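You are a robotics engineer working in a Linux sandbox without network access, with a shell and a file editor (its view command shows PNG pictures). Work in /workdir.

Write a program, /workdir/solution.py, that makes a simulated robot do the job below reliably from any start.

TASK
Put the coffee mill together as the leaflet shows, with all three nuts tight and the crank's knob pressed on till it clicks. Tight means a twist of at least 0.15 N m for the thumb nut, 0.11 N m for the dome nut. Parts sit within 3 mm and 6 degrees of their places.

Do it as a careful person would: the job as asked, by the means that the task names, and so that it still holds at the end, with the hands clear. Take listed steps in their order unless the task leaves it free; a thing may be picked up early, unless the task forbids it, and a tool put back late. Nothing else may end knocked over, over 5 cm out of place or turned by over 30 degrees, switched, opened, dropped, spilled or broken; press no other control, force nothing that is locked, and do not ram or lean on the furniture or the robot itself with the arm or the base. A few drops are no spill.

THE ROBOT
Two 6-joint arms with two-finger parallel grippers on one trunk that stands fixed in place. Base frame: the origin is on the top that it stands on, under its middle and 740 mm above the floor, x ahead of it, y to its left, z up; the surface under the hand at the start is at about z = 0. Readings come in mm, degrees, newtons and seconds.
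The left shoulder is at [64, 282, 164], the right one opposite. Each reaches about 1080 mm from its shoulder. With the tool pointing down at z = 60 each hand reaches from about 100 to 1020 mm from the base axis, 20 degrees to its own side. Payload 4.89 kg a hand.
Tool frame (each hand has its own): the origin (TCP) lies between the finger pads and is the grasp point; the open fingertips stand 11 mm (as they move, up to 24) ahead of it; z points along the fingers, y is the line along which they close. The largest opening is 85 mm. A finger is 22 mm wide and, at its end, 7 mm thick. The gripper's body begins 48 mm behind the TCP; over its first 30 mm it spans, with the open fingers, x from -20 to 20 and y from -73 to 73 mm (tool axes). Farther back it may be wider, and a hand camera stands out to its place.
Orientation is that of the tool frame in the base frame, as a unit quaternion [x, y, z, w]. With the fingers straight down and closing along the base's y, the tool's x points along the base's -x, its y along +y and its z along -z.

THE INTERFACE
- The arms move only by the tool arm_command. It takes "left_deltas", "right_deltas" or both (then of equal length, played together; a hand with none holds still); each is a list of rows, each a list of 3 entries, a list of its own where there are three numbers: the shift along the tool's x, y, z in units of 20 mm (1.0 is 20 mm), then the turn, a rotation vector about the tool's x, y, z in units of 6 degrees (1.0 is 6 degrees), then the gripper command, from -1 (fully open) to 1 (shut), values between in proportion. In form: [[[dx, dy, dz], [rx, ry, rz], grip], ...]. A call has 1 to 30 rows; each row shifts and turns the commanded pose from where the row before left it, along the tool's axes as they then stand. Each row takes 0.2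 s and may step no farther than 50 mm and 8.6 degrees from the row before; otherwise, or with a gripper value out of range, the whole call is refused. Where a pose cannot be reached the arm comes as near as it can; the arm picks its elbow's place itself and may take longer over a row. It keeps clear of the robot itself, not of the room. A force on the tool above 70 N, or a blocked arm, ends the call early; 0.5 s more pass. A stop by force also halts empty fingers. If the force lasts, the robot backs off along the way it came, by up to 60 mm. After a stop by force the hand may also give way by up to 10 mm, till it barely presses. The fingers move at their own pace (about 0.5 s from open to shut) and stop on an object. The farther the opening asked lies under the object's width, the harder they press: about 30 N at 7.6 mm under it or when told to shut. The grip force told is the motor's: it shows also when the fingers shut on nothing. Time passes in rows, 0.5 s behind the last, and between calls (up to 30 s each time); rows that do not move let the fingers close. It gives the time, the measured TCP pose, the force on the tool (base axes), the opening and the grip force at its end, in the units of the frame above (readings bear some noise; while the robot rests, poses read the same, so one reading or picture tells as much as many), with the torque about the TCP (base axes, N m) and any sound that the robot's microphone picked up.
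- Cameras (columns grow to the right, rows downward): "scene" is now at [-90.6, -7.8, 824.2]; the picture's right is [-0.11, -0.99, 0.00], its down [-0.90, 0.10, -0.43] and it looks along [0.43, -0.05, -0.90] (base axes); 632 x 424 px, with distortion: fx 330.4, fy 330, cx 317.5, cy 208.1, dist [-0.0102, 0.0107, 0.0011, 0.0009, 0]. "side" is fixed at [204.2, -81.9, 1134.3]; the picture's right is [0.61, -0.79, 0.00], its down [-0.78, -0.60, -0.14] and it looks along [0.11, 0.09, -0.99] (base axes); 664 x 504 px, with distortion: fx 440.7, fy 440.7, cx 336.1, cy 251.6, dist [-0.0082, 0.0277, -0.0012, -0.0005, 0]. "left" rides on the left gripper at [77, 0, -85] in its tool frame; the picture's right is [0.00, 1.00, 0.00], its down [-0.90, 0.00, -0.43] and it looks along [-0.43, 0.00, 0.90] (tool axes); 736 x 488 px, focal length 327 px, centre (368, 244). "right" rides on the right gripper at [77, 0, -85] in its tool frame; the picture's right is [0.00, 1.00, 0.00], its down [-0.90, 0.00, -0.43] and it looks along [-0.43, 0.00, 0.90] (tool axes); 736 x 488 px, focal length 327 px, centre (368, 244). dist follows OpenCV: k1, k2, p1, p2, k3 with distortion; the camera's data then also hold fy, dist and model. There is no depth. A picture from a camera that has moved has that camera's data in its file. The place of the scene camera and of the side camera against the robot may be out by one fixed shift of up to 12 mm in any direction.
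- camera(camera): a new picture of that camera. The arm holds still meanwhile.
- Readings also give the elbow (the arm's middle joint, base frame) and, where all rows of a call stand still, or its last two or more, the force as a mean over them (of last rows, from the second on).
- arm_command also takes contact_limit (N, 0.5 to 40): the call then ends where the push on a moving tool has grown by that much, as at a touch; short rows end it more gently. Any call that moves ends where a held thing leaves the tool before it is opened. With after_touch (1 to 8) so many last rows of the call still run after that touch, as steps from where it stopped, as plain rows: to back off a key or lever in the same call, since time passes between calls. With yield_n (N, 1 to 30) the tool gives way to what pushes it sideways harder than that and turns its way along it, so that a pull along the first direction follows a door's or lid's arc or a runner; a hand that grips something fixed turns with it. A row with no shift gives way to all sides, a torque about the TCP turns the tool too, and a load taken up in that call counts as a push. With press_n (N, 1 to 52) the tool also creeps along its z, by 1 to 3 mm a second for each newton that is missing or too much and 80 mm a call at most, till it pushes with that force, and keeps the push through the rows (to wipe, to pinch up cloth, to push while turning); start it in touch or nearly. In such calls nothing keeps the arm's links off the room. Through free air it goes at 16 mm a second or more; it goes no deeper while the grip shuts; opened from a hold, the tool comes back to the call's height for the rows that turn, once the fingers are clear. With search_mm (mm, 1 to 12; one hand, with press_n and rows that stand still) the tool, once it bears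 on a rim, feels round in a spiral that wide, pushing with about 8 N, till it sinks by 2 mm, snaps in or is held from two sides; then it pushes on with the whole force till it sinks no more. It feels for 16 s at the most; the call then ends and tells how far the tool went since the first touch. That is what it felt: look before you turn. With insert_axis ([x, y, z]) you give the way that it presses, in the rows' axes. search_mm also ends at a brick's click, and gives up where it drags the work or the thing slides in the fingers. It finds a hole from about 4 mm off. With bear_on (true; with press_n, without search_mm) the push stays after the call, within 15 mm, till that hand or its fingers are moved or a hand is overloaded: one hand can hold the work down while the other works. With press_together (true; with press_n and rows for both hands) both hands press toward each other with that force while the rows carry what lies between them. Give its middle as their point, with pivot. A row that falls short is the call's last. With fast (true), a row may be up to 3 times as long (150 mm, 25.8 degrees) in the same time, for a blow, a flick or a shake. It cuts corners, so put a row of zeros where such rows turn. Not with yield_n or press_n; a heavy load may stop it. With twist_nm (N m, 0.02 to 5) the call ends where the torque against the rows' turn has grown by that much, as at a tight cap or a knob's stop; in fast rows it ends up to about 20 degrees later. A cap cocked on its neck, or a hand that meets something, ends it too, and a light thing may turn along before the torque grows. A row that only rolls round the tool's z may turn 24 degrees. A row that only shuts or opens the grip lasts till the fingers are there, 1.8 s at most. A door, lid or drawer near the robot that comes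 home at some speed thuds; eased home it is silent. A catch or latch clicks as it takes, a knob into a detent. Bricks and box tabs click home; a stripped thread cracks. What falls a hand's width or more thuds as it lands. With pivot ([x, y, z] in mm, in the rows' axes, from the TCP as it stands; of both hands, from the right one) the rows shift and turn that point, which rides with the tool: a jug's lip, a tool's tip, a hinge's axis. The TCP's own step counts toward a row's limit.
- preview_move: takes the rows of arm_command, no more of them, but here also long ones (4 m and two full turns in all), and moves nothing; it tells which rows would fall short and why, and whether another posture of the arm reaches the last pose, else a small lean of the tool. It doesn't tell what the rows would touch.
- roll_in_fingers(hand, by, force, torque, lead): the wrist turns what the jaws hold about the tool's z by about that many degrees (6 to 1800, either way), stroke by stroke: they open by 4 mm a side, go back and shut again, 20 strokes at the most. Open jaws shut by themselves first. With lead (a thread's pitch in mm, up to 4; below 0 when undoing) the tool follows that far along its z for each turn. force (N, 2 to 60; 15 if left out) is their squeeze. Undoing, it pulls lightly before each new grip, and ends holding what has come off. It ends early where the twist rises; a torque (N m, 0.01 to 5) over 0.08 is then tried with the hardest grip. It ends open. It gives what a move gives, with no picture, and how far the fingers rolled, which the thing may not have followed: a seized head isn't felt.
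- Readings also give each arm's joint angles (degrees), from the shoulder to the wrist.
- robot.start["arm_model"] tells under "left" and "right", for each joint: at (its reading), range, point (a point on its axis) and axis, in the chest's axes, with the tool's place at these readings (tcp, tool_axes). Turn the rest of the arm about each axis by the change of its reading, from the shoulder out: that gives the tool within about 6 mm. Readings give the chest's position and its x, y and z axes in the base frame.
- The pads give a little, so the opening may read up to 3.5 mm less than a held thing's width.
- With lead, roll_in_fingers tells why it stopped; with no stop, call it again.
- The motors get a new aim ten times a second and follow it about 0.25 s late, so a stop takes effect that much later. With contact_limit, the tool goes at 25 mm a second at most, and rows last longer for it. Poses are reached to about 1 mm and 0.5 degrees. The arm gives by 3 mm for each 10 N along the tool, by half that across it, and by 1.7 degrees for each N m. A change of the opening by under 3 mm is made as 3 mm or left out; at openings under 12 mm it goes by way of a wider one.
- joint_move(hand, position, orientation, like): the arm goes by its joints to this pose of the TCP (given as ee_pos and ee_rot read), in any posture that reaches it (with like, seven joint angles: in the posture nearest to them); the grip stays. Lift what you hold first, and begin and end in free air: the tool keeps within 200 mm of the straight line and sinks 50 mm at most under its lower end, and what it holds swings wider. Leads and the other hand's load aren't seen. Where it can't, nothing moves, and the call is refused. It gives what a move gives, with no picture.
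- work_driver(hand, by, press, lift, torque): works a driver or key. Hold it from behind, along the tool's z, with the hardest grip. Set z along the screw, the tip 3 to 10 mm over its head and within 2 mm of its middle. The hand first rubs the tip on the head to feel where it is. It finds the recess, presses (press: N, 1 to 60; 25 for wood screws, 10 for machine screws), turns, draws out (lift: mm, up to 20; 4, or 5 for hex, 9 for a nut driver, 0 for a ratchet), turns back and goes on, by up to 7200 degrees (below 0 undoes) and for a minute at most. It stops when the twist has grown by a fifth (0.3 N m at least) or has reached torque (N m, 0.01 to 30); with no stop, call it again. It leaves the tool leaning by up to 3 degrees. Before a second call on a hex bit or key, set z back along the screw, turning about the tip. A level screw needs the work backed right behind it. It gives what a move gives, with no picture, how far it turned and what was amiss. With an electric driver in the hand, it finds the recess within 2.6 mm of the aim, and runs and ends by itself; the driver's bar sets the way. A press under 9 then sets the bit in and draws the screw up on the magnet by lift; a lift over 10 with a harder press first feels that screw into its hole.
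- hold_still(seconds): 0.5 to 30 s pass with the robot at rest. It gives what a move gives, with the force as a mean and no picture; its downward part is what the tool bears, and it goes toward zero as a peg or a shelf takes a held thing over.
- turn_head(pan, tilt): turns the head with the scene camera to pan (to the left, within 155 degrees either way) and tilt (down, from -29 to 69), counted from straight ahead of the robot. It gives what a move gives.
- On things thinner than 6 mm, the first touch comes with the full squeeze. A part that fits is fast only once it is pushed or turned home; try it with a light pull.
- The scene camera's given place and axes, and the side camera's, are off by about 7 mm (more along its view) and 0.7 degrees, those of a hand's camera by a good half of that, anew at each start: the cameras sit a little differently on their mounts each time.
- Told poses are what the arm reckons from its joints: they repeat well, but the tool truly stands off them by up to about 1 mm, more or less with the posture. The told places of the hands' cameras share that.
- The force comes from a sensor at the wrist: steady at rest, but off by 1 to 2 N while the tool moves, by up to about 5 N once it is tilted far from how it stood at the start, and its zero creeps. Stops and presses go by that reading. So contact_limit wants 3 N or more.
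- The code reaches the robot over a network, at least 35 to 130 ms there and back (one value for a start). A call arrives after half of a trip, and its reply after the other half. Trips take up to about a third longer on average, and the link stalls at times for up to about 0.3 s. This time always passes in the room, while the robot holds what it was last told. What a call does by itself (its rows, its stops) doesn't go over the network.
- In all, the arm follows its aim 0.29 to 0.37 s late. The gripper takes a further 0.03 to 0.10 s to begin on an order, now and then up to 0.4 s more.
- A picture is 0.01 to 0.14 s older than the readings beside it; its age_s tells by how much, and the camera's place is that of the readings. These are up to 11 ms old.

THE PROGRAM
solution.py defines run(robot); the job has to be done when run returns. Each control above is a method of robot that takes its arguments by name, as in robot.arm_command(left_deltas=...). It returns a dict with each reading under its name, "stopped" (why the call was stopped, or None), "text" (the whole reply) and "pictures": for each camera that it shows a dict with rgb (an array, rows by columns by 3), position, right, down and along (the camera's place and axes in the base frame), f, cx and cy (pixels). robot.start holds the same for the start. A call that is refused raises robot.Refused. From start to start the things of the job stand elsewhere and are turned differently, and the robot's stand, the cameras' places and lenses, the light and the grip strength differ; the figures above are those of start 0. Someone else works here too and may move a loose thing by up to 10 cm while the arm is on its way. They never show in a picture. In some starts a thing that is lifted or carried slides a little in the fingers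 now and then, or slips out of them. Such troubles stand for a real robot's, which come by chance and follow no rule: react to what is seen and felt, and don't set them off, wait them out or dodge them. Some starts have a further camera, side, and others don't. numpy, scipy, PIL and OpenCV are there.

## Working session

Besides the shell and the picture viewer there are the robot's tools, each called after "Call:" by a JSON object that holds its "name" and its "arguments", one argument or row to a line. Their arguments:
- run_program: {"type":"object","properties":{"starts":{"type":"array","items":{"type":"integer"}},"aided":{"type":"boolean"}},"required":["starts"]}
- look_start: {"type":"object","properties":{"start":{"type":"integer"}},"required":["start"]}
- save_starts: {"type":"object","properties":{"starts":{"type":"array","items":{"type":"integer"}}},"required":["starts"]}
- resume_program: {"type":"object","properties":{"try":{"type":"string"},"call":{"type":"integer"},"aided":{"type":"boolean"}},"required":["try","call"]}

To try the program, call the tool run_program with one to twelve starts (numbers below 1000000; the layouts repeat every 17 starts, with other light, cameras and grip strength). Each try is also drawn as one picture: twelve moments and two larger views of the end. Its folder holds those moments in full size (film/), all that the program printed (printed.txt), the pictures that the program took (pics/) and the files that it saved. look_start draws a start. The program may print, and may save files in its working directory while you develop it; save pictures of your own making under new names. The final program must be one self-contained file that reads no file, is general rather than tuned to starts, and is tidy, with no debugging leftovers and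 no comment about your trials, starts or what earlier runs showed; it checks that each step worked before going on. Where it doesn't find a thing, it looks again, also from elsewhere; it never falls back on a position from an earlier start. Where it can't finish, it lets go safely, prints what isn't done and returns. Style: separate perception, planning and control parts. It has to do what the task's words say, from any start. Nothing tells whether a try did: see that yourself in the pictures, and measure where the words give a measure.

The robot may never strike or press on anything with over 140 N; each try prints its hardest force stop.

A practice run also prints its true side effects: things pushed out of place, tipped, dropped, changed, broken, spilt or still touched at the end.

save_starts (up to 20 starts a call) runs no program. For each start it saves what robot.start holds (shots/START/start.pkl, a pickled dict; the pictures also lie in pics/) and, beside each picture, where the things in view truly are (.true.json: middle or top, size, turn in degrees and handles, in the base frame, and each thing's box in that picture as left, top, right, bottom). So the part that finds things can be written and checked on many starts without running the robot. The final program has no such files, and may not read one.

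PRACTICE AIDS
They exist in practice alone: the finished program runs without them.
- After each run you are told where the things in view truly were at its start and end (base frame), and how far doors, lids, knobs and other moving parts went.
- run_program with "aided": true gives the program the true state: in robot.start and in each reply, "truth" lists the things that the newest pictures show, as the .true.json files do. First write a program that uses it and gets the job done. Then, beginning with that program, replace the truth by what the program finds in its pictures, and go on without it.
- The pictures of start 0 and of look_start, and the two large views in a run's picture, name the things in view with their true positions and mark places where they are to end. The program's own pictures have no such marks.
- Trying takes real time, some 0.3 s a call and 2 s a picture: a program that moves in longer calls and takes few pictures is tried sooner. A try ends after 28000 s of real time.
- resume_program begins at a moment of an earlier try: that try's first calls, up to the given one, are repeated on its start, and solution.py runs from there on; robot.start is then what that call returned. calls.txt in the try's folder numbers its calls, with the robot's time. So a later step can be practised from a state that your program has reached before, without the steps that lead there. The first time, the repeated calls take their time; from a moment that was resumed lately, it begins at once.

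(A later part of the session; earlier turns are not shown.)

```bash
cd /workdir && cat src/00_head.py src/10_solids.py src/15_gripper.py src/20_parts.py
```

```text
"""Assembles the coffee mill, step by step as its leaflet shows.

The file has four parts: geometry (poses and solid models), perception (finding
and measuring things in pictures), planning (reach, clearance, choice of grasps)
and control (arm commands and the assembly steps).  Lengths are in mm, angles in
degrees, forces in N; poses are 4 x 4 matrices in the robot's base frame.
"""
import contextlib
import copy
import functools
import itertools
import typing

import cv2
import numpy as np
from scipy import ndimage
from scipy.optimize import least_squares
from scipy.spatial.transform import Rotation

HANDS = ("left", "right")


class StepFailed(Exception):
    """A step did not work out; the message says what was seen or felt."""


# =============================================================================
# Geometry
# =============================================================================

def shift(x=0.0, y=0.0, z=0.0):
    pose = np.eye(4)
    pose[:3, 3] = x, y, z
    return pose


def turn(axis, degrees):
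    c, s = np.cos(np.radians(degrees)), np.sin(np.radians(degrees))
    i, j = {"x": (1, 2), "y": (2, 0), "z": (0, 1)}[axis]
    pose = np.eye(4)
    pose[i, i], pose[i, j], pose[j, i], pose[j, j] = c, -s, s, c
    return pose


def twist(values):
    """Pose from a shift (3 values) and a rotation vector in degrees (3 values)."""
    pose = shift(*values[:3])
    pose[:3, :3] = cv2.Rodrigues(np.radians(np.asarray(values[3:], float)))[0]
    return pose


def untwist(pose):
    return np.r_[pose[:3, 3], Rotation.from_matrix(pose[:3, :3]).as_rotvec(degrees=True)]


def inverse(pose):
    back = np.eye(4)
    back[:3, :3] = pose[:3, :3].T
    back[:3, 3] = -pose[:3, :3].T @ pose[:3, 3]
    return back


def apply(pose, points):
    return np.asarray(points, float) @ pose[:3, :3].T + pose[:3, 3]


def flat_pose(x, y, yaw=0.0, z=0.0):
    return shift(x, y, z) @ turn("z", yaw)


def yaw_of(pose):
    return np.degrees(np.arctan2(pose[1, 0], pose[0, 0]))


def wrap(degrees, period=360.0):
    return (degrees + period / 2) % period - period / 2


def unit(vector):
    return vector / np.maximum(np.linalg.norm(vector, axis=-1, keepdims=True), 1e-9)


def tool_pose(point, yaw=0.0, lean=0.0):
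    """Fingers down at `point`; the camera faces along `yaw`, and `lean` tips the fingers that way."""
    return shift(*point) @ turn("z", yaw) @ turn("y", 180.0 - lean)


def tool_yaw(pose):
    return np.degrees(np.arctan2(-pose[0, 1], pose[1, 1]))


def raised(pose, height):
    return shift(z=height) @ pose


def between(start, end, step=40.0, swing=8.0):
    """Poses along the straight way from `start` (left out) to `end`."""
    travel = end[:3, 3] - start[:3, 3]
    spin = untwist(inverse(start) @ end)[3:]
    count = int(max(1, np.ceil(np.linalg.norm(travel) / step), np.ceil(np.linalg.norm(spin) / swing)))
    return [shift(*(travel * k / count)) @ start @ twist(np.r_[0, 0, 0, spin * k / count])
            for k in range(1, count + 1)]


class Block:
    """A box between two corners."""

    def __init__(self, low, high):
        self.low, self.high = np.array(low, float), np.array(high, float)

    def distance(self, points):
        gaps = np.maximum(self.low - points, points - self.high)
        return np.linalg.norm(np.maximum(gaps, 0), axis=-1) + np.minimum(gaps.max(axis=-1), 0)

    def crossing(self, points, eye):
        """How far from each point its line of sight to `eye` enters the box and leaves it."""
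        with np.errstate(divide="ignore", invalid="ignore"):
            bounds = np.array([self.low - points, self.high - points]) / unit(eye - points)
        leave = np.minimum(bounds.max(axis=0).min(axis=1), np.linalg.norm(eye - points, axis=1))
        return np.maximum(bounds.min(axis=0).max(axis=1), 0), leave

    def hides(self, points, eye):
        enter, leave = self.crossing(points, eye)
        return leave > enter

    def skin(self, step):
        """Points all over the faces."""
        axes = [np.linspace(a, b, 2 + int((b - a) / step)) for a, b in zip(self.low, self.high)]
        points = np.stack(np.meshgrid(*axes), -1).reshape(-1, 3)
        return points[self.distance(points) > -1e-6]

    def creases(self, spacing):
        for axis in range(3):
            length = self.high[axis] - self.low[axis]
            count = max(1, int(length / spacing))
            others = [k for k in range(3) if k != axis]
            for corner in itertools.product(*[(self.low[k], self.high[k]) for k in others]):
                points = np.empty((count, 3))
                points[:, others] = corner
                points[:, axis] = self.low[axis] + (np.arange(count) + 0.5) * length / count
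                yield points, np.tile(np.eye(3)[axis], (count, 1))

    def flanks(self, eye, spacing):
        return []


class Turned:
    """A body of revolution about its own z axis, from (height, radius) pairs, bottom first."""

    def __init__(self, profile, x=0.0, y=0.0, pose=None, smooth=()):
        self.z, self.r = np.array(profile, float).T
        self.pose = shift(x, y) if pose is None else pose
        self.back = inverse(self.pose)
        self.smooth = smooth
        self.slope = np.arctan2(-np.diff(self.r), np.diff(self.z))
        corners = apply(self.pose, list(itertools.product(*[(-self.r.max(), self.r.max())] * 2, self.z[[0, -1]])))
        self.low, self.high = corners.min(axis=0), corners.max(axis=0)

    def distance(self, points):
        local = apply(self.back, points)
        z, r = local[..., 2], np.hypot(local[..., 0], local[..., 1])
        nearest = np.full(z.shape, np.inf)
        heights, radii = np.r_[self.z[0], self.z, self.z[-1]], np.r_[0, self.r, 0]
        for z0, r0, dz, dr in zip(heights, radii, np.diff(heights), np.diff(radii)):
            along = np.clip(((z - z0) * dz + (r - r0) * dr) / max(dz * dz + dr * dr, 1e-9), 0, 1)
            nearest = np.minimum(nearest, np.hypot(z - z0 - along * dz, r - r0 - along * dr))
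        return np.where(r < np.interp(z, self.z, self.r, left=-1, right=-1), -nearest, nearest)

    def placed(self, z, r, angle, rise, spread, spin):
        c, s = np.cos(angle), np.sin(angle)
        points = np.stack(np.broadcast_arrays(r * c, r * s, z), -1)
        tangents = np.stack(np.broadcast_arrays(spread * c - spin * s, spread * s + spin * c, rise + 0 * z), -1)
        return apply(self.pose, points), unit(tangents) @ self.pose[:3, :3].T

    def creases(self, spacing):
        for k, (z, r) in enumerate(zip(self.z, self.r)):
            if k not in self.smooth and r > 0:
                angles = np.linspace(0, 2 * np.pi, max(10, int(2 * np.pi * r / spacing)), endpoint=False)
                yield self.placed(z, r, angles, 0.0, 0.0, 1.0)

    def flanks(self, eye, spacing):
        """The outline that the curved faces have as seen from `eye`."""
        eye = apply(self.back, eye)
        reach, bearing = max(np.hypot(eye[0], eye[1]), 1e-6), np.arctan2(eye[1], eye[0])

        def grazing(z, r, slope):
            return (r - (eye[2] - z) * np.tan(slope)) / reach

        for k, slope in enumerate(self.slope):
            dz, dr = self.z[k + 1] - self.z[k], self.r[k + 1] - self.r[k]
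            cosine = grazing(self.z[k], self.r[k], slope) if dz > 0.01 else 2.0
            if abs(cosine) < 1:
                count = max(1, int(np.hypot(dz, dr) / spacing))
                share = (np.arange(count) + 0.5) / count
                for angle in (bearing - np.arccos(cosine), bearing + np.arccos(cosine)):
                    yield self.placed(self.z[k] + share * dz, self.r[k] + share * dr, angle, dz, dr, 0.0)
        for k in self.smooth:
            angles = np.linspace(0, 2 * np.pi, max(10, int(2 * np.pi * self.r[k] / spacing)), endpoint=False)
            below, above = (np.cos(angles - bearing) > grazing(self.z[k], self.r[k], s) for s in self.slope[k - 1:k + 1])
            yield self.placed(self.z[k], self.r[k], angles[below != above], 0.0, 0.0, 1.0)


class Solid:
    """Bodies, less cuts, plus inserts; gives distances to it and the edges that a camera sees of it."""

    def __init__(self, bodies, cuts=(), inserts=(), spacing=2.5):
        self.bodies, self.cuts, self.inserts, self.spacing = list(bodies), list(cuts), list(inserts), spacing
        self.low = np.min([b.low for b in self.bodies + self.inserts], axis=0)
        self.high = np.max([b.high for b in self.bodies + self.inserts], axis=0)
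        self.box = Block(self.low, self.high)
        self.middle, self.radius = (self.low + self.high) / 2, np.linalg.norm(self.high - self.low) / 2
        self.creases = self.on_surface(
            [c for b in self.bodies + self.cuts + self.inserts for c in b.creases(spacing)])

    def distance(self, points):
        result = np.min([b.distance(points) for b in self.bodies], axis=0)
        for cut in self.cuts:
            result = np.maximum(result, -cut.distance(points))
        for insert in self.inserts:
            result = np.minimum(result, insert.distance(points))
        return result

    def on_surface(self, samples):
        points, tangents = (np.vstack([s[k] for s in samples] + [np.zeros((0, 3))]) for k in (0, 1))
        keep = np.abs(self.distance(points)) < 0.02
        return points[keep], tangents[keep]

    def voxels(self):
        """Cell size and, for each cell of the bounding box, whether it lies in the material."""
        cell = max(0.4, self.radius / 130)
        axes = [np.arange(a + cell / 2, b, cell, dtype=np.float32) for a, b in zip(self.low, self.high)]
        filled = [self.distance(np.stack(np.meshgrid([x], *axes[1:], indexing="ij"), -1))[0] < -0.9 * cell
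                  for x in axes[0]]
        return cell, np.pad(filled, 1)

    def skin(self):
        """Points all over the surface, a little over a millimetre apart."""
        cell, filled = self.voxels
        outer = ndimage.binary_dilation(filled)
        points = self.low + cell * (np.argwhere(outer & ~filled) - 0.5)
        return points[np.unique(np.round(points / 1.1), axis=0, return_index=True)[1]]

    def hides(self, points, eye):
        """Which of the points lie behind this solid, as seen from `eye`."""
        rays = unit(eye - points)
        enter, leave = self.box.crossing(points, eye)
        behind = leave > enter
        if behind.any():
            cell, filled = self.voxels
            way = enter[behind, None] + (leave - enter)[behind, None] * np.linspace(0, 1, 60) ** 1.5
            index = ((points[behind, None] + way[..., None] * rays[behind, None] - self.low) / cell + 1).astype(int)
            behind[behind] = filled[tuple(np.clip(index, 0, np.array(filled.shape) - 1).T)].any(axis=0)
        return behind

    def edges(self, eye):
        """Points on the edges that are seen from `eye`, and the edges' directions there."""
        flanks = self.on_surface([f for b in self.bodies + self.inserts for f in b.flanks(eye, self.spacing)])
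        points, tangents = (np.vstack(pair) for pair in zip(self.creases, flanks))
        seen = ~self.hides(points, eye)
        return points[seen], tangents[seen]


def beads(capsules, count=5):
    """Points along capsules (rows of two ends and a radius), and their radii."""
    return np.linspace(capsules[:, :3], capsules[:, 3:6], count).reshape(-1, 3), np.tile(capsules[:, 6], count)


class Limbs:
    """Capsules that stand between a camera and the table."""

    def __init__(self, capsules):
        self.centres, self.radii = beads(capsules, 12)

    def hides(self, points, eye):
        offsets = self.centres - eye
        along = unit(points - eye) @ offsets.T
        return ((along > 0) & ((offsets ** 2).sum(axis=1) - along ** 2 < (self.radii + 10) ** 2)).any(axis=-1)


class Chart:
    """A grid of cells over a rectangle of the table."""

    def __init__(self, cell, low, high):
        self.cell, self.corner = cell, np.array(low, float)
        self.shape = tuple(((high - self.corner) / cell).astype(int))

    def cells(self, points):
        index = ((points[..., :2] - self.corner) / self.cell + 0.5).astype(int)
        return np.clip(index[..., 0], 0, self.shape[0] - 1), np.clip(index[..., 1], 0, self.shape[1] - 1)

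    def places(self):
        return self.corner + self.cell * np.moveaxis(np.indices(self.shape, np.float32), 0, -1)

class Gripper:
    """Shape of a hand in its tool frame, for an opening `gap`."""
    OPEN = 85.2
    CAMERA = np.array([[0.0, -0.9026, -0.4305, 77.0], [1.0, 0.0, 0.0, 0.0],
                       [0.0, -0.4305, 0.9026, -85.0], [0.0, 0.0, 0.0, 1.0]])

    @staticmethod
    def tip(gap):
        """How far the fingertips stand ahead of the TCP."""
        return 11.0 + 0.95 * (np.sqrt(57.15 ** 2 - (gap / 2 - 5.0) ** 2) - 43.04)

    @classmethod
    def fingers(cls, gap):
        """Boxes round the two pads, then round their links and the palm."""
        tip, face = cls.tip(gap), gap / 2
        spans = [(11, face, face + 7.5, tip - 37.5, tip), (8, face + 7, face + 12, tip - 20, tip - 6),
                 (8, face + 7, face + 17, tip - 40, tip - 20), (14, face + 3, face + 31, tip - 55, tip - 38),
                 (20, max(face, 10), max(face + 31, 46), tip - 68, tip - 48),
                 (20, 10, max(face + 31, 64), -95, tip - 66)]
        return [Block((-x, min(s * a, s * b), z0), (x, max(s * a, s * b), z1))
                for x, a, b, z0, z1 in spans for s in (-1, 1)] + [Block((-20, -32, -80), (20, 32, -48))]

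    @classmethod
    @functools.cache
    def skin(cls, gap):
        """Points all over the hand, with its housing and camera."""
        housing = [Block((-38, -22, -140), (38, 22, -76)), Block((-26, -36, -140), (26, 36, -76)),
                   Block((-56, -18, -124), (-33, 18, -80)), Block((58, -18, -120), (100, 18, -77))]
        fingers = cls.fingers(gap)
        return np.vstack([b.skin(4) for b in fingers[:4]] + [b.skin(8) for b in fingers[4:]]
                         + [b.skin(12) for b in housing]).astype(np.float32)


class Pads:
    """The crisp edges of the finger pads, from which a hand camera learns how it sits on its mount."""
    LINES = np.array([[(-11, 0.11, -36), (-11, 0.10, -7)], [(-6, -0.22, 0), (6, -0.22, 0)],
                      [(9.84, 0.7, -1.16), (9.84, 5.5, -1.16)], [(11, 6.72, -36), (11, 6.72, -7)],
                      [(11, 1.62, -36), (11, 1.62, -7)], [(11, 1.8, -36.8), (11, 6.0, -36.8)]])

    def __init__(self, gap):
        runs = [np.linspace(a, b, max(4, int(np.linalg.norm(b - a)))) for a, b in self.LINES]
        points = np.vstack(runs) + [0, gap / 2, Gripper.tip(gap)]
        tangents = np.vstack([unit(np.gradient(run, axis=0)) for run in runs])
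        self.samples = np.vstack([points, points * [1, -1, 1]]), np.vstack([tangents, tangents * [1, -1, 1]])

    def edges(self, eye):
        return self.samples



# =============================================================================
# The mill's parts
# =============================================================================

class Pinch:
    """A place where the pads can take a part.

    They close across `width` there and touch along a band that rises by `height` from `point`.
    `spin` turns the closing line about the part's axis, `slant` tips it.
    """

    def __init__(self, point, width, height, spin=0.0, slant=0.0, slack=18.0, cost=0.0):
        self.frame = tool_pose(point, spin) @ turn("x", slant)
        self.width, self.height, self.opening, self.cost = width, height, min(width + slack, 85.0), cost

    def turned(self):
        """The same pinch with the hand the other way round."""
        other = copy.copy(self)
        other.frame = self.frame @ turn("z", 180)
        return other


class Grasp:
    """A pinch taken with the tool leaning; the fingertips' middle lies `aside` and `ahead` of the band's foot."""

    def __init__(self, pinch, lean=0.0, aside=0.0, ahead=0.0):
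        self.width, self.opening, self.lean = pinch.width, pinch.opening, lean
        self.tool = pinch.frame @ turn("y", -lean) @ shift(aside, 0, ahead - Gripper.tip(pinch.width))
        band = apply(inverse(self.tool) @ pinch.frame, np.linspace([0, 0, 0], [0, 0, -pinch.height], 30))
        held = (np.abs(band[:, 0]) < 9) & (band[:, 2] < Gripper.tip(pinch.width) + 0.01)
        self.touch = pinch.height * held.mean()
        self.middle = band[held].mean(axis=0) if held.any() else None
        self.cost = pinch.cost + abs(lean) / 30 + abs(aside) / 20 + 8 / (self.touch + 0.01) + abs(ahead) / 50
        self.corners = apply(self.tool, [(x, 0, Gripper.tip(pinch.width)) for x in (-11, 11)])

    def suits(self, pose):
        """Whether the tool points down, and the fingertips keep off the table, with the part in this pose."""
        return pose[2, :3] @ self.tool[:3, 2] < -0.5 and apply(pose, self.corners)[:, 2].min() > 1.0


class Kind:
    """A sort of part: its shape, how it can lie on the table and where it can be taken.

    `period` is the turn about its axis after which it looks the same, 0 if it is round.
    `rests` are its poses on the table other than upright, as (height of its origin, tilt about the axis `tips`).
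    `tint` is its colour against the table's: logarithms of the ratios of lightness, redness and blueness.
    A `shiny` part takes on the colours round it; a `wobbly` one is more likely to lie on its side than to stand.
    """

    def __init__(self, name, tint, solid, period, pinches, rests=(), tips="y", shiny=False, wobbly=False):
        self.name, self.tint, self.solid, self.period, self.pinches = name, tint, solid, period, pinches
        self.rests = [np.eye(4)] + [shift(z=height) @ turn(tips, tilt) for height, tilt in rests]
        self.shiny, self.usual_rest = shiny, self.rests[wobbly]
        self.spins = [turn("z", angle) for angle in np.arange(0, 360, period or 15)]

    def shows_turn(self, pose):
        """Whether it looks different when it is turned on the table as it lies in this pose."""
        return bool(self.period) or abs(pose[2, 2]) < 0.95

    def spins_in(self, pose):
        """The turns about its axis that leave it as it lies, with the pinches level."""
        return self.spins if abs(pose[2, 2]) > 0.95 else self.spins[::12]

    def rests_toward(self, pose):
        """The rests between upright and the one it has in `pose`, upright first."""
        up = slice(0 if self.period else 2, 3)
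        steps = int(np.argmin([np.linalg.norm(rest[2, up] - pose[2, up]) for rest in self.rests]))
        return self.rests[:steps + 1] + self.rests[:1] * (steps == 0)

    def leaves_room(self, grasp):
        """Whether the open hand touches the part nowhere."""
        palm = Gripper.fingers(grasp.opening)[-1]
        return (self.solid.distance(apply(grasp.tool, Gripper.skin(round(grasp.opening)))).min() >= 0
                and palm.distance(apply(inverse(grasp.tool), self.solid.skin[::3])).min() > 3)

    def lying(self, rest):
        """The pose `rest`, shifted so that the part's middle is over the origin."""
        return shift(*-apply(rest, self.solid.middle)[:2]) @ rest

    def grasps(self):
        """All grasps that hold it well enough to move it about, best first."""
        pinches = self.pinches + [pinch.turned() for pinch in self.pinches if self.period]
        leans = [0, 12, 24, 34, 45, 56] + [70, 90, 110, 128, 135, 156, 180] * (len(self.rests) > 1)
        grasps = set()
        for pinch, lean in itertools.product(pinches, leans + [-lean for lean in leans if lean % 180]):
            choice = [Grasp(pinch, lean, aside, ahead) for aside in ((0, -5, 5, -8, 8) if lean else (0,))
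                      for ahead in ((13, 9, 6.5, 4, 2.5, 0, -2, -4, -6) if lean else (0,))]
            choice = sorted((grasp for grasp in choice if grasp.touch > 3), key=lambda grasp: grasp.cost)
            clear = functools.cache(self.leaves_room)
            for rests in itertools.combinations_with_replacement(self.rests, 2):
                fitting = (g for g in choice if all(any(g.suits(r @ s) for s in self.spins[::12]) for r in rests))
                grasps.update(itertools.islice(filter(clear, fitting), 2))
        return sorted(grasps, key=lambda grasp: (grasp.cost, *grasp.tool.ravel()))


def bored(profile, bore, spacing=1.0, smooth=()):
    """A turned part with a straight bore right through it."""
    return Solid([Turned(profile, smooth=smooth)], [Turned([(0, bore), (profile[-1][0], bore)])], spacing=spacing)


def endwise(length, radius):
    """The pinches from end to end of a turned part that lies on its side; its ends are flat within `radius`."""
    pinch = Pinch((radius, 0, length / 2), length, 2 * radius, 90, 90, cost=2)
    return [pinch, pinch.turned()]


CASE = Kind("case", (-0.5, 0.07, 0.12), Solid(
    [Block((-66, -66, 75.5), (66, 66, 86.5)), Block((-65.2, -65.2, 0), (65.2, 65.2, 15)),
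     Block((-58, -58, 15), (58, 58, 75.5))]
    + [Turned([(86.5, 5.5), (130, 5.5), (130, 3), (147, 3), (148, 2)], x, smooth=(3,)) for x in (-55, 55)],
    [Turned([(40, 20), (79.5, 20), (79.5, 27.7), (86.5, 27.7)]), Block((-48, -58, 15), (48, 50, 56))],
    [Turned([(61, 12), (63, 12), (63, 2.9), (68, 2.9), (70, 1)])]),
    360, [Pinch((0, side * 41.3, 72.5), 49.3, 14, slack=16) for side in (-1, 1)])

DRAWER = Kind("drawer", (-0.45, 0.02, 0.0), Solid(
    [Block((-51.4, -45, 0), (51.4, -40, 44.5)), Block((-46.7, -40, 0), (46.7, 64.3, 39)),
     Turned([(0, 3.5), (10.8, 3.5), (10.8, 8.7), (20, 8.7)], pose=shift(0, -45, 23.5) @ turn("x", 90))],
    [Block((-42, -36.2, 4), (42, 55, 39))]),
    360, [Pinch((side * 44.35, y, 16), 4.7, 23, 90, slack=20) for y in (-12, 15, 36) for side in (-1, 1)])

SHAFT = Kind("burr shaft", (-0.3, -0.04, 0.05), Solid(
    [Turned([(0, 17.1), (1, 17.1), (27.6, 8.1), (27.6, 6), (96, 6)]),
     Turned([(96, 3), (115, 3), (116.5, 2)], smooth=(1,))], spacing=1.5),
    0, [Pinch((0, 0, 72), 12, 24, slack=22), Pinch((0, 0, 36), 12, 24, slack=22)], [(17.1, 97.0)], shiny=True)

SQUARE = Solid([Block((-3.8, -3.8, 96), (3.8, 3.8, 106.5))], spacing=0.6)

RING = Kind("ring burr", (-0.55, -0.11, 0.19), Solid(
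    [Turned([(0, 27.1), (19.5, 27.1)])], [Turned([(0, 12), (6, 12), (19.5, 22.1)])], spacing=1.5),
    0, [Pinch((0, 0, 3), 54.2, 16.5)], [(27.1, 90), (19.5, 180)])

HOPPER = Kind("hopper", (-0.7, 0.31, -0.11), Solid(
    [Turned([(0, 28.6), (8, 28.6), (22.6, 41.6), (39.5, 46.6)], smooth=(2,))],
    [Turned([(0, 26), (8, 26), (22.6, 39), (39.5, 44.1)], smooth=(2,))], spacing=2),
    0, [Pinch((0, side * 40.4, 25), 3.9, 15, slant=side * 16.5) for side in (1, -1)] + [Pinch((0, 0, 0), 57.2, 8)],
    [(24.8, 60), (34.8, 75), (39.5, 180)])

BRIDGE = Kind("bridge", (-0.7, -0.14, 0.23), Solid(
    [Block((-66.7, -11.8, 0), (66.7, 11.8, 9))],
    [Turned([(0, radius), (9, radius)], x) for x, radius in ((0, 6.5), (-55, 3.8), (55, 3.8))], spacing=1.5),
    180, [Pinch((x, 0, 1.5), 23.6, 7.5) for x in (0, 25, -25)])

THUMB_NUT = Kind("thumb nut", (-0.1, 0.0, -0.33), bored([(0, 7), (4, 7), (4, 11.6), (14, 11.15)], 3.3),
                 0, [Pinch((0, 0, 3), 23.4, 11), *endwise(14, 7)], [(11.6, 90), (14, 180)])

BUSH = Kind("bush", (0.22, -0.13, 0.18), bored([(0, 12), (9, 12)], 6.4),
            0, [Pinch((0, 0, 1.5), 24, 7.5)], [(8.5, 45), (12, 90)])

WHEEL = Kind("setting wheel", (-0.6, 0.55, 0.15), bored([(0, 20.6), (8, 20.6)], 6.4, 1.5),
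             0, [Pinch((0, 0, 1.5), 41, 6.5)], [(20.6, 90)], shiny=True)

CRANK = Kind("crank", (-0.64, -0.12, 0.21), Solid(
    [Turned([(0, 12), (12, 12)]), Block((0, -6.4, 1.2), (85, 6.4, 8.5)),
     Turned([(0, 10), (10, 10), (10, 4), (24.5, 4), (26, 2.5)], 85, smooth=(3,))],
    [Block((-4.15, -4.15, 0), (4.15, 4.15, 12))], spacing=1.2),
    360, [Pinch((x, 0, 1.5), 12.8, 7, slack=20) for x in (27, 42, 58)]
    + [Pinch((85, 0, 11.5), 8, 13, spin, cost=2) for spin in (0, 45, 90, 135)], [(12, 90), (12, -90)], "x")

DOME_NUT = Kind("dome nut", (-0.3, -0.03, 0.1), Solid(
    [Turned([(0, 12.6), (11, 12.6), (14.4, 11.4), (17.4, 8.7), (19.3, 4.7), (20, 0)], smooth=(1, 2, 3, 4))],
    [Turned([(0, 4.3), (1, 3.3), (10, 3.3)])], spacing=1),
    0, [Pinch((0, 0, 1.5), 25.5, 9.5), *endwise(20, 4)],
    [(12.6, 88), (15.2, 106), (19, 141), (20, 180)], shiny=True)

KNOB = Kind("knob", (-0.15, 0.04, -0.09), Solid(
    [Turned([(0, 11.4), (17.2, 11.4), (22.8, 15.5), (31.6, 15.8), (38.5, 12.8), (40.7, 7), (42, 0)], smooth=(2, 3, 5))],
    [Turned([(0, 5.3), (18, 5.3)])], spacing=1.2),
    0, [Pinch((0, 0, 18), 31.6, 15), *endwise(42, 9)], [(11.2, 79.5), (42, 180)], wobbly=True)

KINDS = [CASE, DRAWER, HOPPER, RING, BRIDGE, CRANK, WHEEL, BUSH, THUMB_NUT, THUMB_NUT, SHAFT, KNOB, DOME_NUT]


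class Thing:
    """One part and where it is: its pose is `local` in the frame of its `holder` (a hand, another part or none)."""

    def __init__(self, kind, pose):
        self.kind, self.holder, self.local = kind, None, pose
        self.astray, self.misses, self.slides = False, [], 0

    @property
    def pose(self):
        return self.local if self.holder is None else self.holder.pose @ self.local

    def hand_to(self, holder, pose=None):
        pose = self.pose if pose is None else pose
        self.holder, self.local = holder, pose if holder is None else inverse(holder.pose) @ pose

    def lose(self):
        """Notes that it is somewhere on the table round its last place, and has to be found again."""
        if self.holder is None:
            self.misses.append(self.pose[:2, 3])
        self.hand_to(None, raised(self.pose, -apply(self.pose, self.kind.solid.skin)[:, 2].min()))
        self.astray = True

    @property
    def footing(self):
        """The level frame on the table under it."""
        return flat_pose(*self.pose[:2, 3], tool_yaw(self.pose))

    @property
    def upright(self):
        return self.pose[2, 2] > 0.95
```

```bash
cd /workdir && cat src/30_vision.py src/35_search.py
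```

```text
# =============================================================================
# Perception
# =============================================================================

def sample(image, pixels):
    """Bilinear look-up at an array (rows, columns, 2) of pixel places; zero outside the image."""
    pixels = np.asarray(pixels, np.float32)
    return cv2.remap(image, pixels[..., 0], pixels[..., 1], cv2.INTER_LINEAR)


def edge_field(tones, floor):
    """Two channels: cosine and sine of twice the edge normal's angle, fading out where contrast is under `floor`."""
    across, down = (cv2.Sobel(tones, -1, *order, ksize=3) / 8 for order in ((1, 0), (0, 1)))
    xx, yy, xy = (across ** 2).sum(-1), (down ** 2).sum(-1), (across * down).sum(-1)
    return np.dstack([xx - yy, 2 * xy]) / (xx + yy + floor ** 2)[..., None]


def doubled(normals):
    return np.stack([normals[..., 0] ** 2 - normals[..., 1] ** 2, 2 * normals[..., 0] * normals[..., 1]], -1)


class Mount:
    """How far a hand camera sits off its told place: a shift and a turn in its own axes."""
    SPREAD = np.array([4.0, 4.0, 5.0, 0.3, 0.3, 0.3])

    def __init__(self):
        self.error = np.zeros(6)


class Picture:
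    """A hand camera's picture, with where the hand stood; `limbs` are the parts of the robot that it may show."""

    def __init__(self, data, mount, gap, limbs=None):
        self.rgb, self.mount, self.gap, self.limbs = np.asarray(data["rgb"], np.uint8), mount, gap, limbs
        self.focal, self.centre = data["f"], np.array([data["cx"], data["cy"]]) - 0.5
        told = shift(*data["position"])
        told[:3, :3] = Rotation.from_matrix(np.transpose([data["right"], data["down"], data["along"]])).as_matrix()
        self.tool = told @ inverse(Gripper.CAMERA)
        self.size = np.array(self.rgb.shape[1::-1])
        self.fingers = [Block(block.low - 0.6, block.high + 0.6) for block in Gripper.fingers(gap)]

    @property
    def pose(self):
        return self.tool @ Gripper.CAMERA @ twist(self.mount.error)

    def tones(self):
        """Smoothed logarithmic colours, so that an edge counts alike in light and in shade."""
        return np.log(cv2.GaussianBlur(self.rgb.astype(np.float32), (0, 0), 0.8) + 30)

    def field(self):
        return edge_field(self.tones, 0.022)

    def clear(self):
        """1 where the picture is not covered by the robot."""
        mask = np.ones(self.rgb.shape[:2], np.uint8)
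        if self.limbs:
            coarse = np.moveaxis(np.mgrid[2:self.size[0]:4, 2:self.size[1]:4], 0, -1).transpose(1, 0, 2)
            rays = np.dstack([coarse - self.centre, np.full(coarse.shape[:2], self.focal)])
            mask -= cv2.resize(self.limbs.hides(apply(self.pose, rays), self.pose[:3, 3]).astype(np.uint8), self.size)
        to_camera = inverse(Gripper.CAMERA @ twist(self.mount.error))
        for block in self.fingers:
            corners = self.project(apply(to_camera, list(itertools.product(*zip(block.low, block.high)))))
            cv2.fillConvexPoly(mask, cv2.convexHull(np.round(corners).astype(np.int32)), 0)
        mask[[0, -1]], mask[:, [0, -1]] = 0, 0
        return cv2.erode(mask, np.ones((7, 7), np.uint8)).astype(np.float32)

    def project(self, points):
        """Pixels of points given in the camera's frame."""
        return points[..., :2] / np.maximum(points[..., 2:], 1.0) * self.focal + self.centre

    def pixels(self, points):
        return self.project(apply(inverse(self.pose), points))

    def laid(self, image, chart, height):
        """An image of this picture's size, as it falls on a level plane over the chart."""
        plane = inverse(self.pose)[:3] @ shift(*chart.corner, height) @ np.diag([chart.cell] * 3 + [1])[:, [1, 0, 3]]
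        lens = np.array([[self.focal, 0, self.centre[0]], [0, self.focal, self.centre[1]], [0, 0, 1]])
        return cv2.warpPerspective(image, lens @ plane, chart.shape[::-1], flags=cv2.INTER_LINEAR | cv2.WARP_INVERSE_MAP)

    def normals(self, points, tangents):
        along = unit(self.project(points + 0.2 * tangents) - self.project(points))
        return np.stack([-along[..., 1], along[..., 0]], -1)

    def nearest_edges(self, pixels, normals, reach):
        """For each pixel, the offset along its normal to the likeliest edge, and that edge's weight."""
        offsets = np.arange(-reach - 1, reach + 1.01, 0.5)
        line = pixels[:, None] + offsets[:, None] * normals[:, None]
        profile = sum(sample(self.tones, line + k * normals[:, None, ::-1] * [1, -1]) for k in (-1.2, 0, 1.2)) / 3
        slope = np.linalg.norm(profile[:, 2:] - profile[:, :-2], axis=2)
        peaks = (slope[:, 1:-1] >= slope[:, 2:]) & (slope[:, 1:-1] >= slope[:, :-2])
        merit = peaks * np.sqrt(slope[:, 1:-1]) * np.exp(-(offsets[2:-2] / reach) ** 2)
        rows, best = np.arange(len(pixels)), merit.argmax(axis=1)
        before, top, after = (slope[rows, best + k] for k in range(3))
        fine = np.clip(0.5 * (before - after) / np.minimum(before - 2 * top + after, -1e-6), -1, 1)
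        inside = np.all((line[:, [0, -1]] > 2) & (line[:, [0, -1]] < self.size - 3), axis=(1, 2))
        return offsets[best + 2] + 0.5 * fine, inside * (merit.max(axis=1) > 0) * top ** 2 / (top ** 2 + 0.04 ** 2)


def hidden(points, eye, others):
    """Which of the points lie behind one of the `others`, given as (solid, pose) pairs, as seen from `eye`."""
    behind = np.zeros(len(points), bool)
    for solid, pose in others:
        if not behind.all():
            back = inverse(pose)
            behind[~behind] = solid.hides(apply(back, points[~behind]), apply(back, eye))
    return behind


class Sighting:
    """The edges of a solid that a picture should show, less those behind the fingers or behind `others`."""

    def __init__(self, picture, solid, pose, others=(), fingers=True):
        self.picture = picture
        camera = picture.pose
        points, tangents = solid.edges(apply(inverse(pose), camera[:3, 3]))
        world = apply(pose, points)
        ahead = apply(inverse(camera), world)
        seen = (ahead[:, 2] > 30) & np.all(np.abs(picture.project(ahead) - picture.centre) < picture.size / 2 - 4, 1)
        limbs = [(picture.limbs, np.eye(4))] if picture.limbs else []
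        hand = [(block, picture.tool) for block in picture.fingers] * fingers
        seen[seen] = ~hidden(world[seen], camera[:3, 3], hand + limbs + list(others))
        self.points, self.tangents, self.share = points[seen], tangents[seen], seen.mean() if len(seen) else 0.0

    def lay(self, in_camera):
        """Pixels and normals of the edges, for the solid's pose in the camera's frame."""
        points = apply(in_camera, self.points)
        return self.picture.project(points), self.picture.normals(points, self.tangents @ in_camera[:3, :3].T)

    def directions(self, in_camera):
        """The edge field that the picture has along the solid's edges, and the one that it should have."""
        pixels, normals = self.lay(in_camera)
        return np.array([sample(self.picture.field, pixels[None])[0], doubled(normals)])


class Imprint:
    """The edges of a solid just where a picture shows them, so that small moves can be told in later pictures."""

    def __init__(self, picture, solid, pose):
        sighting, in_camera = Sighting(picture, solid, pose), inverse(picture.pose) @ pose
        self.samples = sighting.points, sighting.tangents
        if len(sighting.points):
            pixels, normals = sighting.lay(in_camera)
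            offsets, weights = picture.nearest_edges(pixels, normals, 2)
            depths = apply(in_camera, sighting.points)[:, 2]
            points = sighting.points + (offsets * depths / picture.focal)[:, None] * normals @ in_camera[:2, :3]
            self.samples = points[weights > 0.35], sighting.tangents[weights > 0.35]

    def edges(self, eye):
        return self.samples


def adjust(terms, values, spread, reaches, centre=0.0):
    """Fits `values` so that model edges lie on picture edges.

    Each term is a sighting and a function from the values to the solid's pose in that camera's frame.
    `spread` is how far each value is expected to lie from `centre`; `reaches` are search widths in pixels.
    """
    values, firmness = np.array(values, float), 1 / np.asarray(spread, float) ** 2
    terms = [term for term in terms if len(term[0].points)]
    for reach in reaches if terms else ():
        slopes, misses, weights = [], [], []
        for sighting, place in terms:
            pixels, normals = sighting.lay(place(values))
            miss, weight = sighting.picture.nearest_edges(pixels, normals, reach)
            moved = [sighting.picture.project(apply(place(values + step), sighting.points))
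                     for step in 0.01 * np.eye(len(values))]
            slopes.append(((np.array(moved) - pixels) * normals).sum(-1).T / 0.01)
            misses.append(miss)
            weights.append(weight)
        slopes, misses, weights = np.vstack(slopes), np.concatenate(misses), np.concatenate(weights)
        step = np.zeros(len(values))
        for tolerance in (0.6, 0.4, 0.3, 0.2, 0.2):
            trust = 2 * weights / (1 + ((slopes @ step - misses) / (tolerance * reach)) ** 2)
            step = np.linalg.solve(slopes.T @ (trust[:, None] * slopes) + np.diag(firmness),
                                   slopes.T @ (trust * misses) - firmness * (values - centre))
        values += step
    return values


class Match:
    """Fits solids that keep their places to one another into pictures.

    `members` are (solid, pose) pairs; they move with `frame`, along and about whose axes each `spread` counts.
    """

    def __init__(self, members, frame, pictures, others=()):
        self.members = [(solid, inverse(frame) @ pose) for solid, pose in members]
        self.start, self.values, self.pictures, self.others = frame, np.zeros(6), pictures, list(others)

    @property
    def frame(self):
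        return self.start @ twist(self.values)

    @property
    def pose(self):
        """Where the first member now is."""
        return self.frame @ self.members[0][1]

    def terms(self):
        placed = [(solid, self.frame @ local) for solid, local in self.members]
        terms = [(Sighting(picture, *placed[k], self.others + placed[:k] + placed[k + 1:]),
                  lambda v, front=inverse(picture.pose) @ self.start, local=local: front @ twist(v) @ local)
                 for picture in self.pictures for k, (_, local) in enumerate(self.members)]
        return [term for term in terms if len(term[0].points)]

    def scan(self, *ranges, blur=1.5):
        """Jumps to the best of all combinations of the six ranges of values."""
        steps = np.array(list(itertools.product(*[np.atleast_1d(values) for values in ranges])), float)
        shifts, turns = steps[:, :3], steps[:, 3:]
        scores = np.zeros(len(steps))
        for sighting, place in self.terms():
            picture, few = sighting.picture, slice(None, None, 1 + len(sighting.points) // 200)
            field, front = cv2.GaussianBlur(picture.field, (0, 0), blur), inverse(picture.pose) @ self.start
            for spin in np.unique(turns, axis=0):
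                rows, in_camera = np.all(turns == spin, axis=1), place(self.values + np.r_[0, 0, 0, spin])
                points = apply(in_camera, sighting.points[few]) + (shifts[rows] @ front[:3, :3].T)[:, None]
                weights = doubled(sighting.lay(in_camera)[1][few]) * (few.step or 1)
                scores[rows] += (sample(field, picture.project(points)) * weights).sum(axis=(1, 2))
        best = steps[np.argmax(scores - 1e-6 * np.abs(steps).sum(axis=1))]
        self.start, self.values = self.start @ twist(self.values + best), np.zeros(6)
        return self

    def refine(self, spread, reaches=(4, 3, 2, 1.5)):
        for stage in (reaches[:2], reaches[2:]):
            self.values = adjust(self.terms(), self.values, np.maximum(spread, 1e-3), stage)
        return self

    def rate(self):
        """Sets how well the pictures bear the fit out, from near 0 by chance to 1, and how much they show of it.

        `support` counts all edges alike; `merit` leaves out what a straight edge or shadow would give as well.
        """
        terms = self.terms()
        views = [sighting.directions(place(self.values)) for sighting, place in terms]
        varying = [view - view.mean(axis=1, keepdims=True) for view in views]
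        self.support, self.merit = (sum((seen * due).sum() for seen, due in pairs)
                                    / max(sum((due * due).sum() for _, due in pairs), 1) for pairs in (views, varying))
        self.share = max([sighting.share for sighting, _ in terms], default=0.0)
        self.extent = sum(view.shape[1] for view in views)
        return self


def square_angle(shaft_pose, pictures, others):
    """How far the square on the shaft is turned about the shaft's axis."""
    angles, span = np.arange(-45, 45, 3.0), np.arange(-1.5, 1.6, 0.3)
    supports = np.zeros(len(angles))
    for picture in pictures:
        matches = [Match([(SQUARE, shaft_pose @ turn("z", angle))], shaft_pose, [picture], others) for angle in angles]
        supports += [match.scan(span, span, 0, 0, 0, 0, blur=0.5).rate().support for match in matches]
    return angles[np.argmax(ndimage.gaussian_filter1d(supports, 1.5, mode="wrap"))]


def pad_terms(pictures):
    return [(Sighting(picture, Pads(picture.gap), picture.tool, fingers=False),
             lambda v: inverse(Gripper.CAMERA @ twist(v[:6]))) for picture in pictures]


def calibrate_on_fingers(pictures):
    """Sets the mount of the camera that took these pictures, all with the hand wide open."""
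    first = pictures[0]
    field = cv2.GaussianBlur(np.mean([edge_field(p.tones, 0.05) for p in pictures], axis=0), (0, 0), 1.2)
    points, tangents = (part[::3] for part in Pads(first.gap).samples)
    back = inverse(Gripper.CAMERA)
    points, tangents = apply(back, points), tangents @ back[:3, :3].T
    weights = doubled(first.normals(points, tangents))
    across = np.array(list(itertools.product(np.arange(-13, 13.1, 0.6), repeat=2)))
    best = (-np.inf, None)
    for depth in np.arange(-15, 15.1, 1.5):
        shifts = np.c_[across, np.full(len(across), depth)]
        scores = (sample(field, first.project(points - shifts[:, None])) * weights).sum(-1).mean(-1)
        best = max(best, (scores.max(), tuple(shifts[scores.argmax()])))
    first.mount.error = adjust(pad_terms(pictures), np.r_[best[1], 0, 0, 0], Mount.SPREAD / len(pictures) ** 0.5,
                               (4, 3, 2, 1.5, 1.5))
    for picture in pictures:
        picture.__dict__.pop("clear", None)



def calibrate_on_solid(pictures, solid, pose, others):
    """Improves the camera's mount from pictures of a solid taken at several turns of the wrist; returns its pose."""
    mount = pictures[0].mount
    values = np.r_[mount.error, np.zeros(6)]
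    for reaches in ((5, 3), (2, 1.5, 1.5)):
        terms = [(Sighting(picture, solid, pose @ twist(values[6:]), others),
                  lambda v, told=picture.tool @ Gripper.CAMERA: inverse(told @ twist(v[:6])) @ pose @ twist(v[6:]))
                 for picture in pictures]
        values = adjust(terms + pad_terms(pictures), values, np.r_[Mount.SPREAD, 5, 5, 2, 0.1, 0.1, 3], reaches)
        mount.error = values[:6]
    return pose @ twist(values[6:])


TALL = 280.0


class Overview:
    """Pictures laid over one another on level planes over a rectangle of the table."""
    RIM = 48

    def __init__(self, pictures, low, high):
        self.pictures, self.chart, self.layers = pictures, Chart(2.0, low, high), {}
        self.wide = Chart(2.0, np.subtract(low, 2 * self.RIM), np.add(high, 2 * self.RIM + 2))

    def layer(self, height):
        """The two channels of the mean edge field at this height."""
        if height not in self.layers:
            masks = [picture.laid(picture.clear, self.wide, height)[..., None] > 0.99 for picture in self.pictures]
            field = sum(edge_field(picture.laid(picture.tones, self.wide, height), 0.06) * mask
                        for picture, mask in zip(self.pictures, masks))
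            self.layers[height] = cv2.split(cv2.GaussianBlur(np.float32(field / (sum(masks) + 0.7)), (0, 0), 0.7))
        return self.layers[height]

    def response(self, points, tangents):
        """For each cell, how well the pictures' edges run along these edges if they are put there."""
        total, (rows, columns) = np.zeros(self.chart.shape, np.float32), self.chart.shape
        weights = doubled(unit(tangents[:, :2]) * [1, -1]) / len(points)
        for (i, j), z, pair in zip(np.round(points[:, :2] / 2).astype(int) + self.RIM, points[:, 2], weights):
            for plane, weight in zip(self.layer(5 * round(z / 5)), pair):
                cv2.scaleAdd(plane[i:i + rows, j:j + columns], weight, total, total)
        return total

    def likely_places(self, kind, rest):
        """Where the part's view from above fits, best first, as a level frame at its middle and its pose."""
        rest = kind.lying(rest)
        points, tangents = kind.solid.edges(apply(inverse(rest), (0, 0, 5000)))
        few = np.random.default_rng(0).permutation(len(points))[:90]
        points, tangents = apply(rest, points[few]), tangents[few] @ rest[:3, :3].T
        step = min(20.0, 230 / np.linalg.norm(points[:, :2], axis=1).max())
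        yaws = np.arange(0, kind.period or 360, step) if kind.shows_turn(rest) else np.zeros(1)
        peaks = []
        for sector in np.array_split(yaws, min(len(yaws), 6)):
            responses = np.array([self.response(apply(turn("z", yaw), points), apply(turn("z", yaw), tangents))
                                  for yaw in sector])
            best = responses.max(axis=0)
            tops = (best == cv2.dilate(best, np.ones((11, 11), np.uint8))) & (best > 0.1)
            peaks += zip(-best[tops], *self.chart.places[tops].T, sector[responses[:, tops].argmax(axis=0)])
        return ((flat_pose(*peak[1:]), flat_pose(*peak[1:]) @ rest) for peak in sorted(peaks))

    def find(self, kind, known, likely_rest, fitted=(), misses=()):
        """The pose of a part of this kind, with the things `fitted` to it, clear of the `known` ones; else None.

        Places far from the known things count less, since the parts of one kit lie together, and so do the
        `misses`, where it was not to be had before.
        """
        others = [(thing.kind.solid, thing.pose) for thing in known]
        taken = np.zeros(self.chart.shape, np.uint8)
        for solid, pose in others:
            cells = np.transpose(self.chart.cells(apply(pose, solid.skin[::7]))[::-1])
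            cv2.fillConvexPoly(taken, cv2.convexHull(cells.astype(np.int32)), 1)
        best = (0.0, None)
        for rest in sorted(kind.rests, key=lambda rest: rest is not likely_rest):
            clear = (place for place in self.likely_places(kind, rest)
                     if taken[self.chart.cells(apply(place[1], kind.solid.skin[::50]))].mean() < 0.15)
            alike = (place for place in itertools.islice(clear, 80)
                     if miscolour(kind, place[1], self.pictures, others) < 0.25)
            for count, (frame, pose) in enumerate(alike):
                if count >= (30 if best[0] < (0.6 if rest is likely_rest else 0.4) else 6):
                    break
                score, pose = self.weigh(kind, frame, pose, fitted, others)
                if score > 0.2 and kind.period == 360 and not fitted:
                    turned = end_for_end(kind, pose, self.pictures, others)
                    score, pose = max((score, pose), self.weigh(kind, turned.frame, turned.pose, (), others),
                                      key=lambda option: option[0])
                if others:
                    middle = np.mean([place[:2, 3] for _, place in others], axis=0)
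                    score -= max(0.0, np.linalg.norm(pose[:2, 3] - middle) - 540) / 300
                doubt = sum(np.linalg.norm(pose[:2, 3] - miss) < 20 for miss in misses)
                rank = (score + 0.08 * (rest is likely_rest)) * 0.8 ** doubt
                if score > 0.33 and rank > best[0]:
                    best = (rank, pose)
        return best[1]

    def weigh(self, kind, frame, pose, fitted, others):
        """Fits a part into the pictures near this pose; returns how well edges and colour agree, and the pose."""
        members = [(kind.solid, pose)] + [(solid, pose @ local) for solid, local in fitted]
        turns, reach = kind.shows_turn(pose), max(3, kind.solid.radius // 8)
        span = np.arange(-reach, reach + 0.1, 1.0)
        match = Match(members, frame, self.pictures, others).scan(span, span, 0, 0, 0, (-6, -2, 2, 6) if turns else 0)
        match.refine((2, 2, 0.1, 0, 0, 2 * turns)).rate()
        fit = (match.share > 0.5) * min(match.support, match.merit)
        return fit - miscolour(kind, match.pose, self.pictures, others), match.pose


def end_for_end(kind, pose, pictures, others):
    """The best match for a part that lies about here, but the other way round."""
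    frame, span = flat_pose(*apply(pose, kind.solid.middle)[:2], tool_yaw(pose)), np.arange(-24, 24.1, 1.2)
    match = Match([(kind.solid, frame @ turn("z", 180) @ inverse(frame) @ pose)], frame, pictures, others)
    return match.scan(span, span, 0, 0, 0, 0).refine((2, 2, 0.1, 0, 0, 2)).rate()


def likeliest_lie(kind, place, pictures, others):
    """Tries all ways in which a part can lie near a place; returns the match that explains most of the close-ups."""
    matches, span = [], np.arange(-10, 10.1, 1.0)
    for rest in map(kind.lying, kind.rests):
        turns = kind.shows_turn(rest)
        for yaw in np.arange(0, kind.period or 360, 15) if turns else [0]:
            frame = flat_pose(*place, yaw)
            match = Match([(kind.solid, frame @ rest)], frame, pictures, others)
            matches.append(match.scan(span, span, 0, 0, 0, 0).refine((2, 2, 0.1, 0, 0, 5 * turns)).rate())
    return max(matches, key=lambda match: (match.support - 0.25) * match.extent)


def miscolour(kind, pose, pictures, others):
    """How little the colour at this pose, taken against the table round it, is that of the kind: 0 to about 1."""
    skin = apply(pose, kind.solid.skin[::len(kind.solid.skin) // 100])
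    middle, angles = skin.mean(axis=0), np.linspace(0, 2 * np.pi, 40)
    radius = np.linalg.norm((skin - middle)[:, :2], axis=1).max() + 14
    ring = middle * [1, 1, 0] + radius * np.c_[np.cos(angles), np.sin(angles), 0 * angles]
    points, body = np.vstack([0.85 * skin + 0.15 * middle, ring]), np.arange(len(skin) + len(ring)) < len(skin)
    differences = []
    for picture in pictures:
        pixels, eye = picture.pixels(points), picture.pose[:3, 3]
        seen = sample(picture.clear, pixels[None])[0] > 0.99
        seen[seen] = ~hidden(points[seen], eye, others)
        seen[seen & ~body] = ~hidden(points[seen & ~body], eye, [(kind.solid, pose)])
        if seen[body].mean() > 0.5 and seen[~body].mean() > 0.2:
            tones = sample(picture.tones, pixels[None])[0]
            differences.append(np.median(tones[seen & body], axis=0) - np.median(tones[seen & ~body], axis=0))
    if not differences:
        return 1.0
    red, green, blue = np.median(differences, axis=0)
    misses = np.abs(np.subtract((green, red - green, blue - green), kind.tint)) / (0.3, 0.08, 0.07)
    return 0.12 * np.linalg.norm(np.maximum(misses / (1.6 if kind.shiny else 1.0) - 0.7, 0))


def bare_share(pictures, things, chart):
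    """For each cell the share of its views that show the table's own colour, and how many views it has."""
    middle = Chart(8.0, (100, -450), (450, 450))
    chromas = [np.log(rgb[..., ::2] / rgb[..., 1:2]) for rgb in
               (cv2.GaussianBlur(picture.rgb.astype(np.float32), (0, 0), 1.2) + 3 for picture in pictures)]
    samples = [p.laid(chroma, middle, 0)[p.laid(p.clear, middle, 0) > 0.99] for p, chroma in zip(pictures, chromas)]
    bare, counted, views = np.zeros((3, *chart.shape), np.float32)
    for picture, chroma in zip(pictures, chromas):
        table = np.median(np.vstack([part for p, part in zip(pictures, samples) if p.mount is picture.mount]), axis=0)
        uncovered = picture.clear.copy()
        for thing in things:
            pixels = np.clip(picture.pixels(apply(thing.pose, thing.kind.solid.skin[::7])), -3000, 3000)
            cv2.fillConvexPoly(uncovered, cv2.convexHull(pixels.astype(np.int32)), 0)
        valid = picture.laid(cv2.erode(uncovered, np.ones((11, 11), np.uint8)), chart, 0) > 0.99
        alike = np.abs(chroma - table) < (0.11, 0.14)
        bare += valid * picture.laid(np.float32(alike[..., 1] & (alike[..., 0] | (picture.rgb[..., 0] > 245))), chart, 0)
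        counted += valid
        views += picture.laid(picture.clear, chart, 0) > 0.99
    return np.where(counted > 0, bare / np.maximum(counted, 1), 1.0), views


def obstacle_heights(pictures, things, chart):
    """How high, cell by cell, whatever is not one of the `things` may reach.

    Broad things ahead are taken for leaflets, whose fronts lean back; the rest to be low near the parts, else tall.
    """
    def square(size):
        return np.ones((int(size / chart.cell) | 1,) * 2, np.uint8)

    share, views = bare_share(pictures, things, chart)
    x, y = np.moveaxis(chart.places, -1, 0)
    covered = cv2.morphologyEx(np.uint8((share < 0.4) | (views == 0) & (x > 250)), cv2.MORPH_OPEN, square(12))
    cores = cv2.morphologyEx(cv2.morphologyEx(covered, cv2.MORPH_CLOSE, square(20)), cv2.MORPH_OPEN, square(90))
    broad = (cores | covered & cv2.dilate(cores, square(60))) & (x > 250)
    front = ndimage.minimum_filter1d(np.where(broad, x, np.inf).min(axis=0), len(square(60)))
    leaflets = np.clip(4 + 2.7 * (x - front), 0, TALL) * (broad.cumsum(axis=0) > 0)
    sides = [thing.pose[1, 3] for thing in things]
    rest = cv2.dilate(covered * (broad == 0), square(9)) * np.where((y > min(sides) - 150) & (y < max(sides) + 150), 55, TALL)
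    return np.maximum(leaflets, rest)


def lintel_contrast(picture, case_pose):
    """How much the colour changes across the line where the top of the case's opening should be."""
    across, heights = np.meshgrid(np.arange(-40, 41, 2.0), np.arange(49, 63.1, 1.0))
    pixels = picture.pixels(apply(case_pose, np.dstack([across, np.full(across.shape, -58.0), heights])))
    tones = sample(picture.tones, pixels)
    return float(np.median(np.linalg.norm(tones[5:] - tones[:-5], axis=2), axis=1).max())
```

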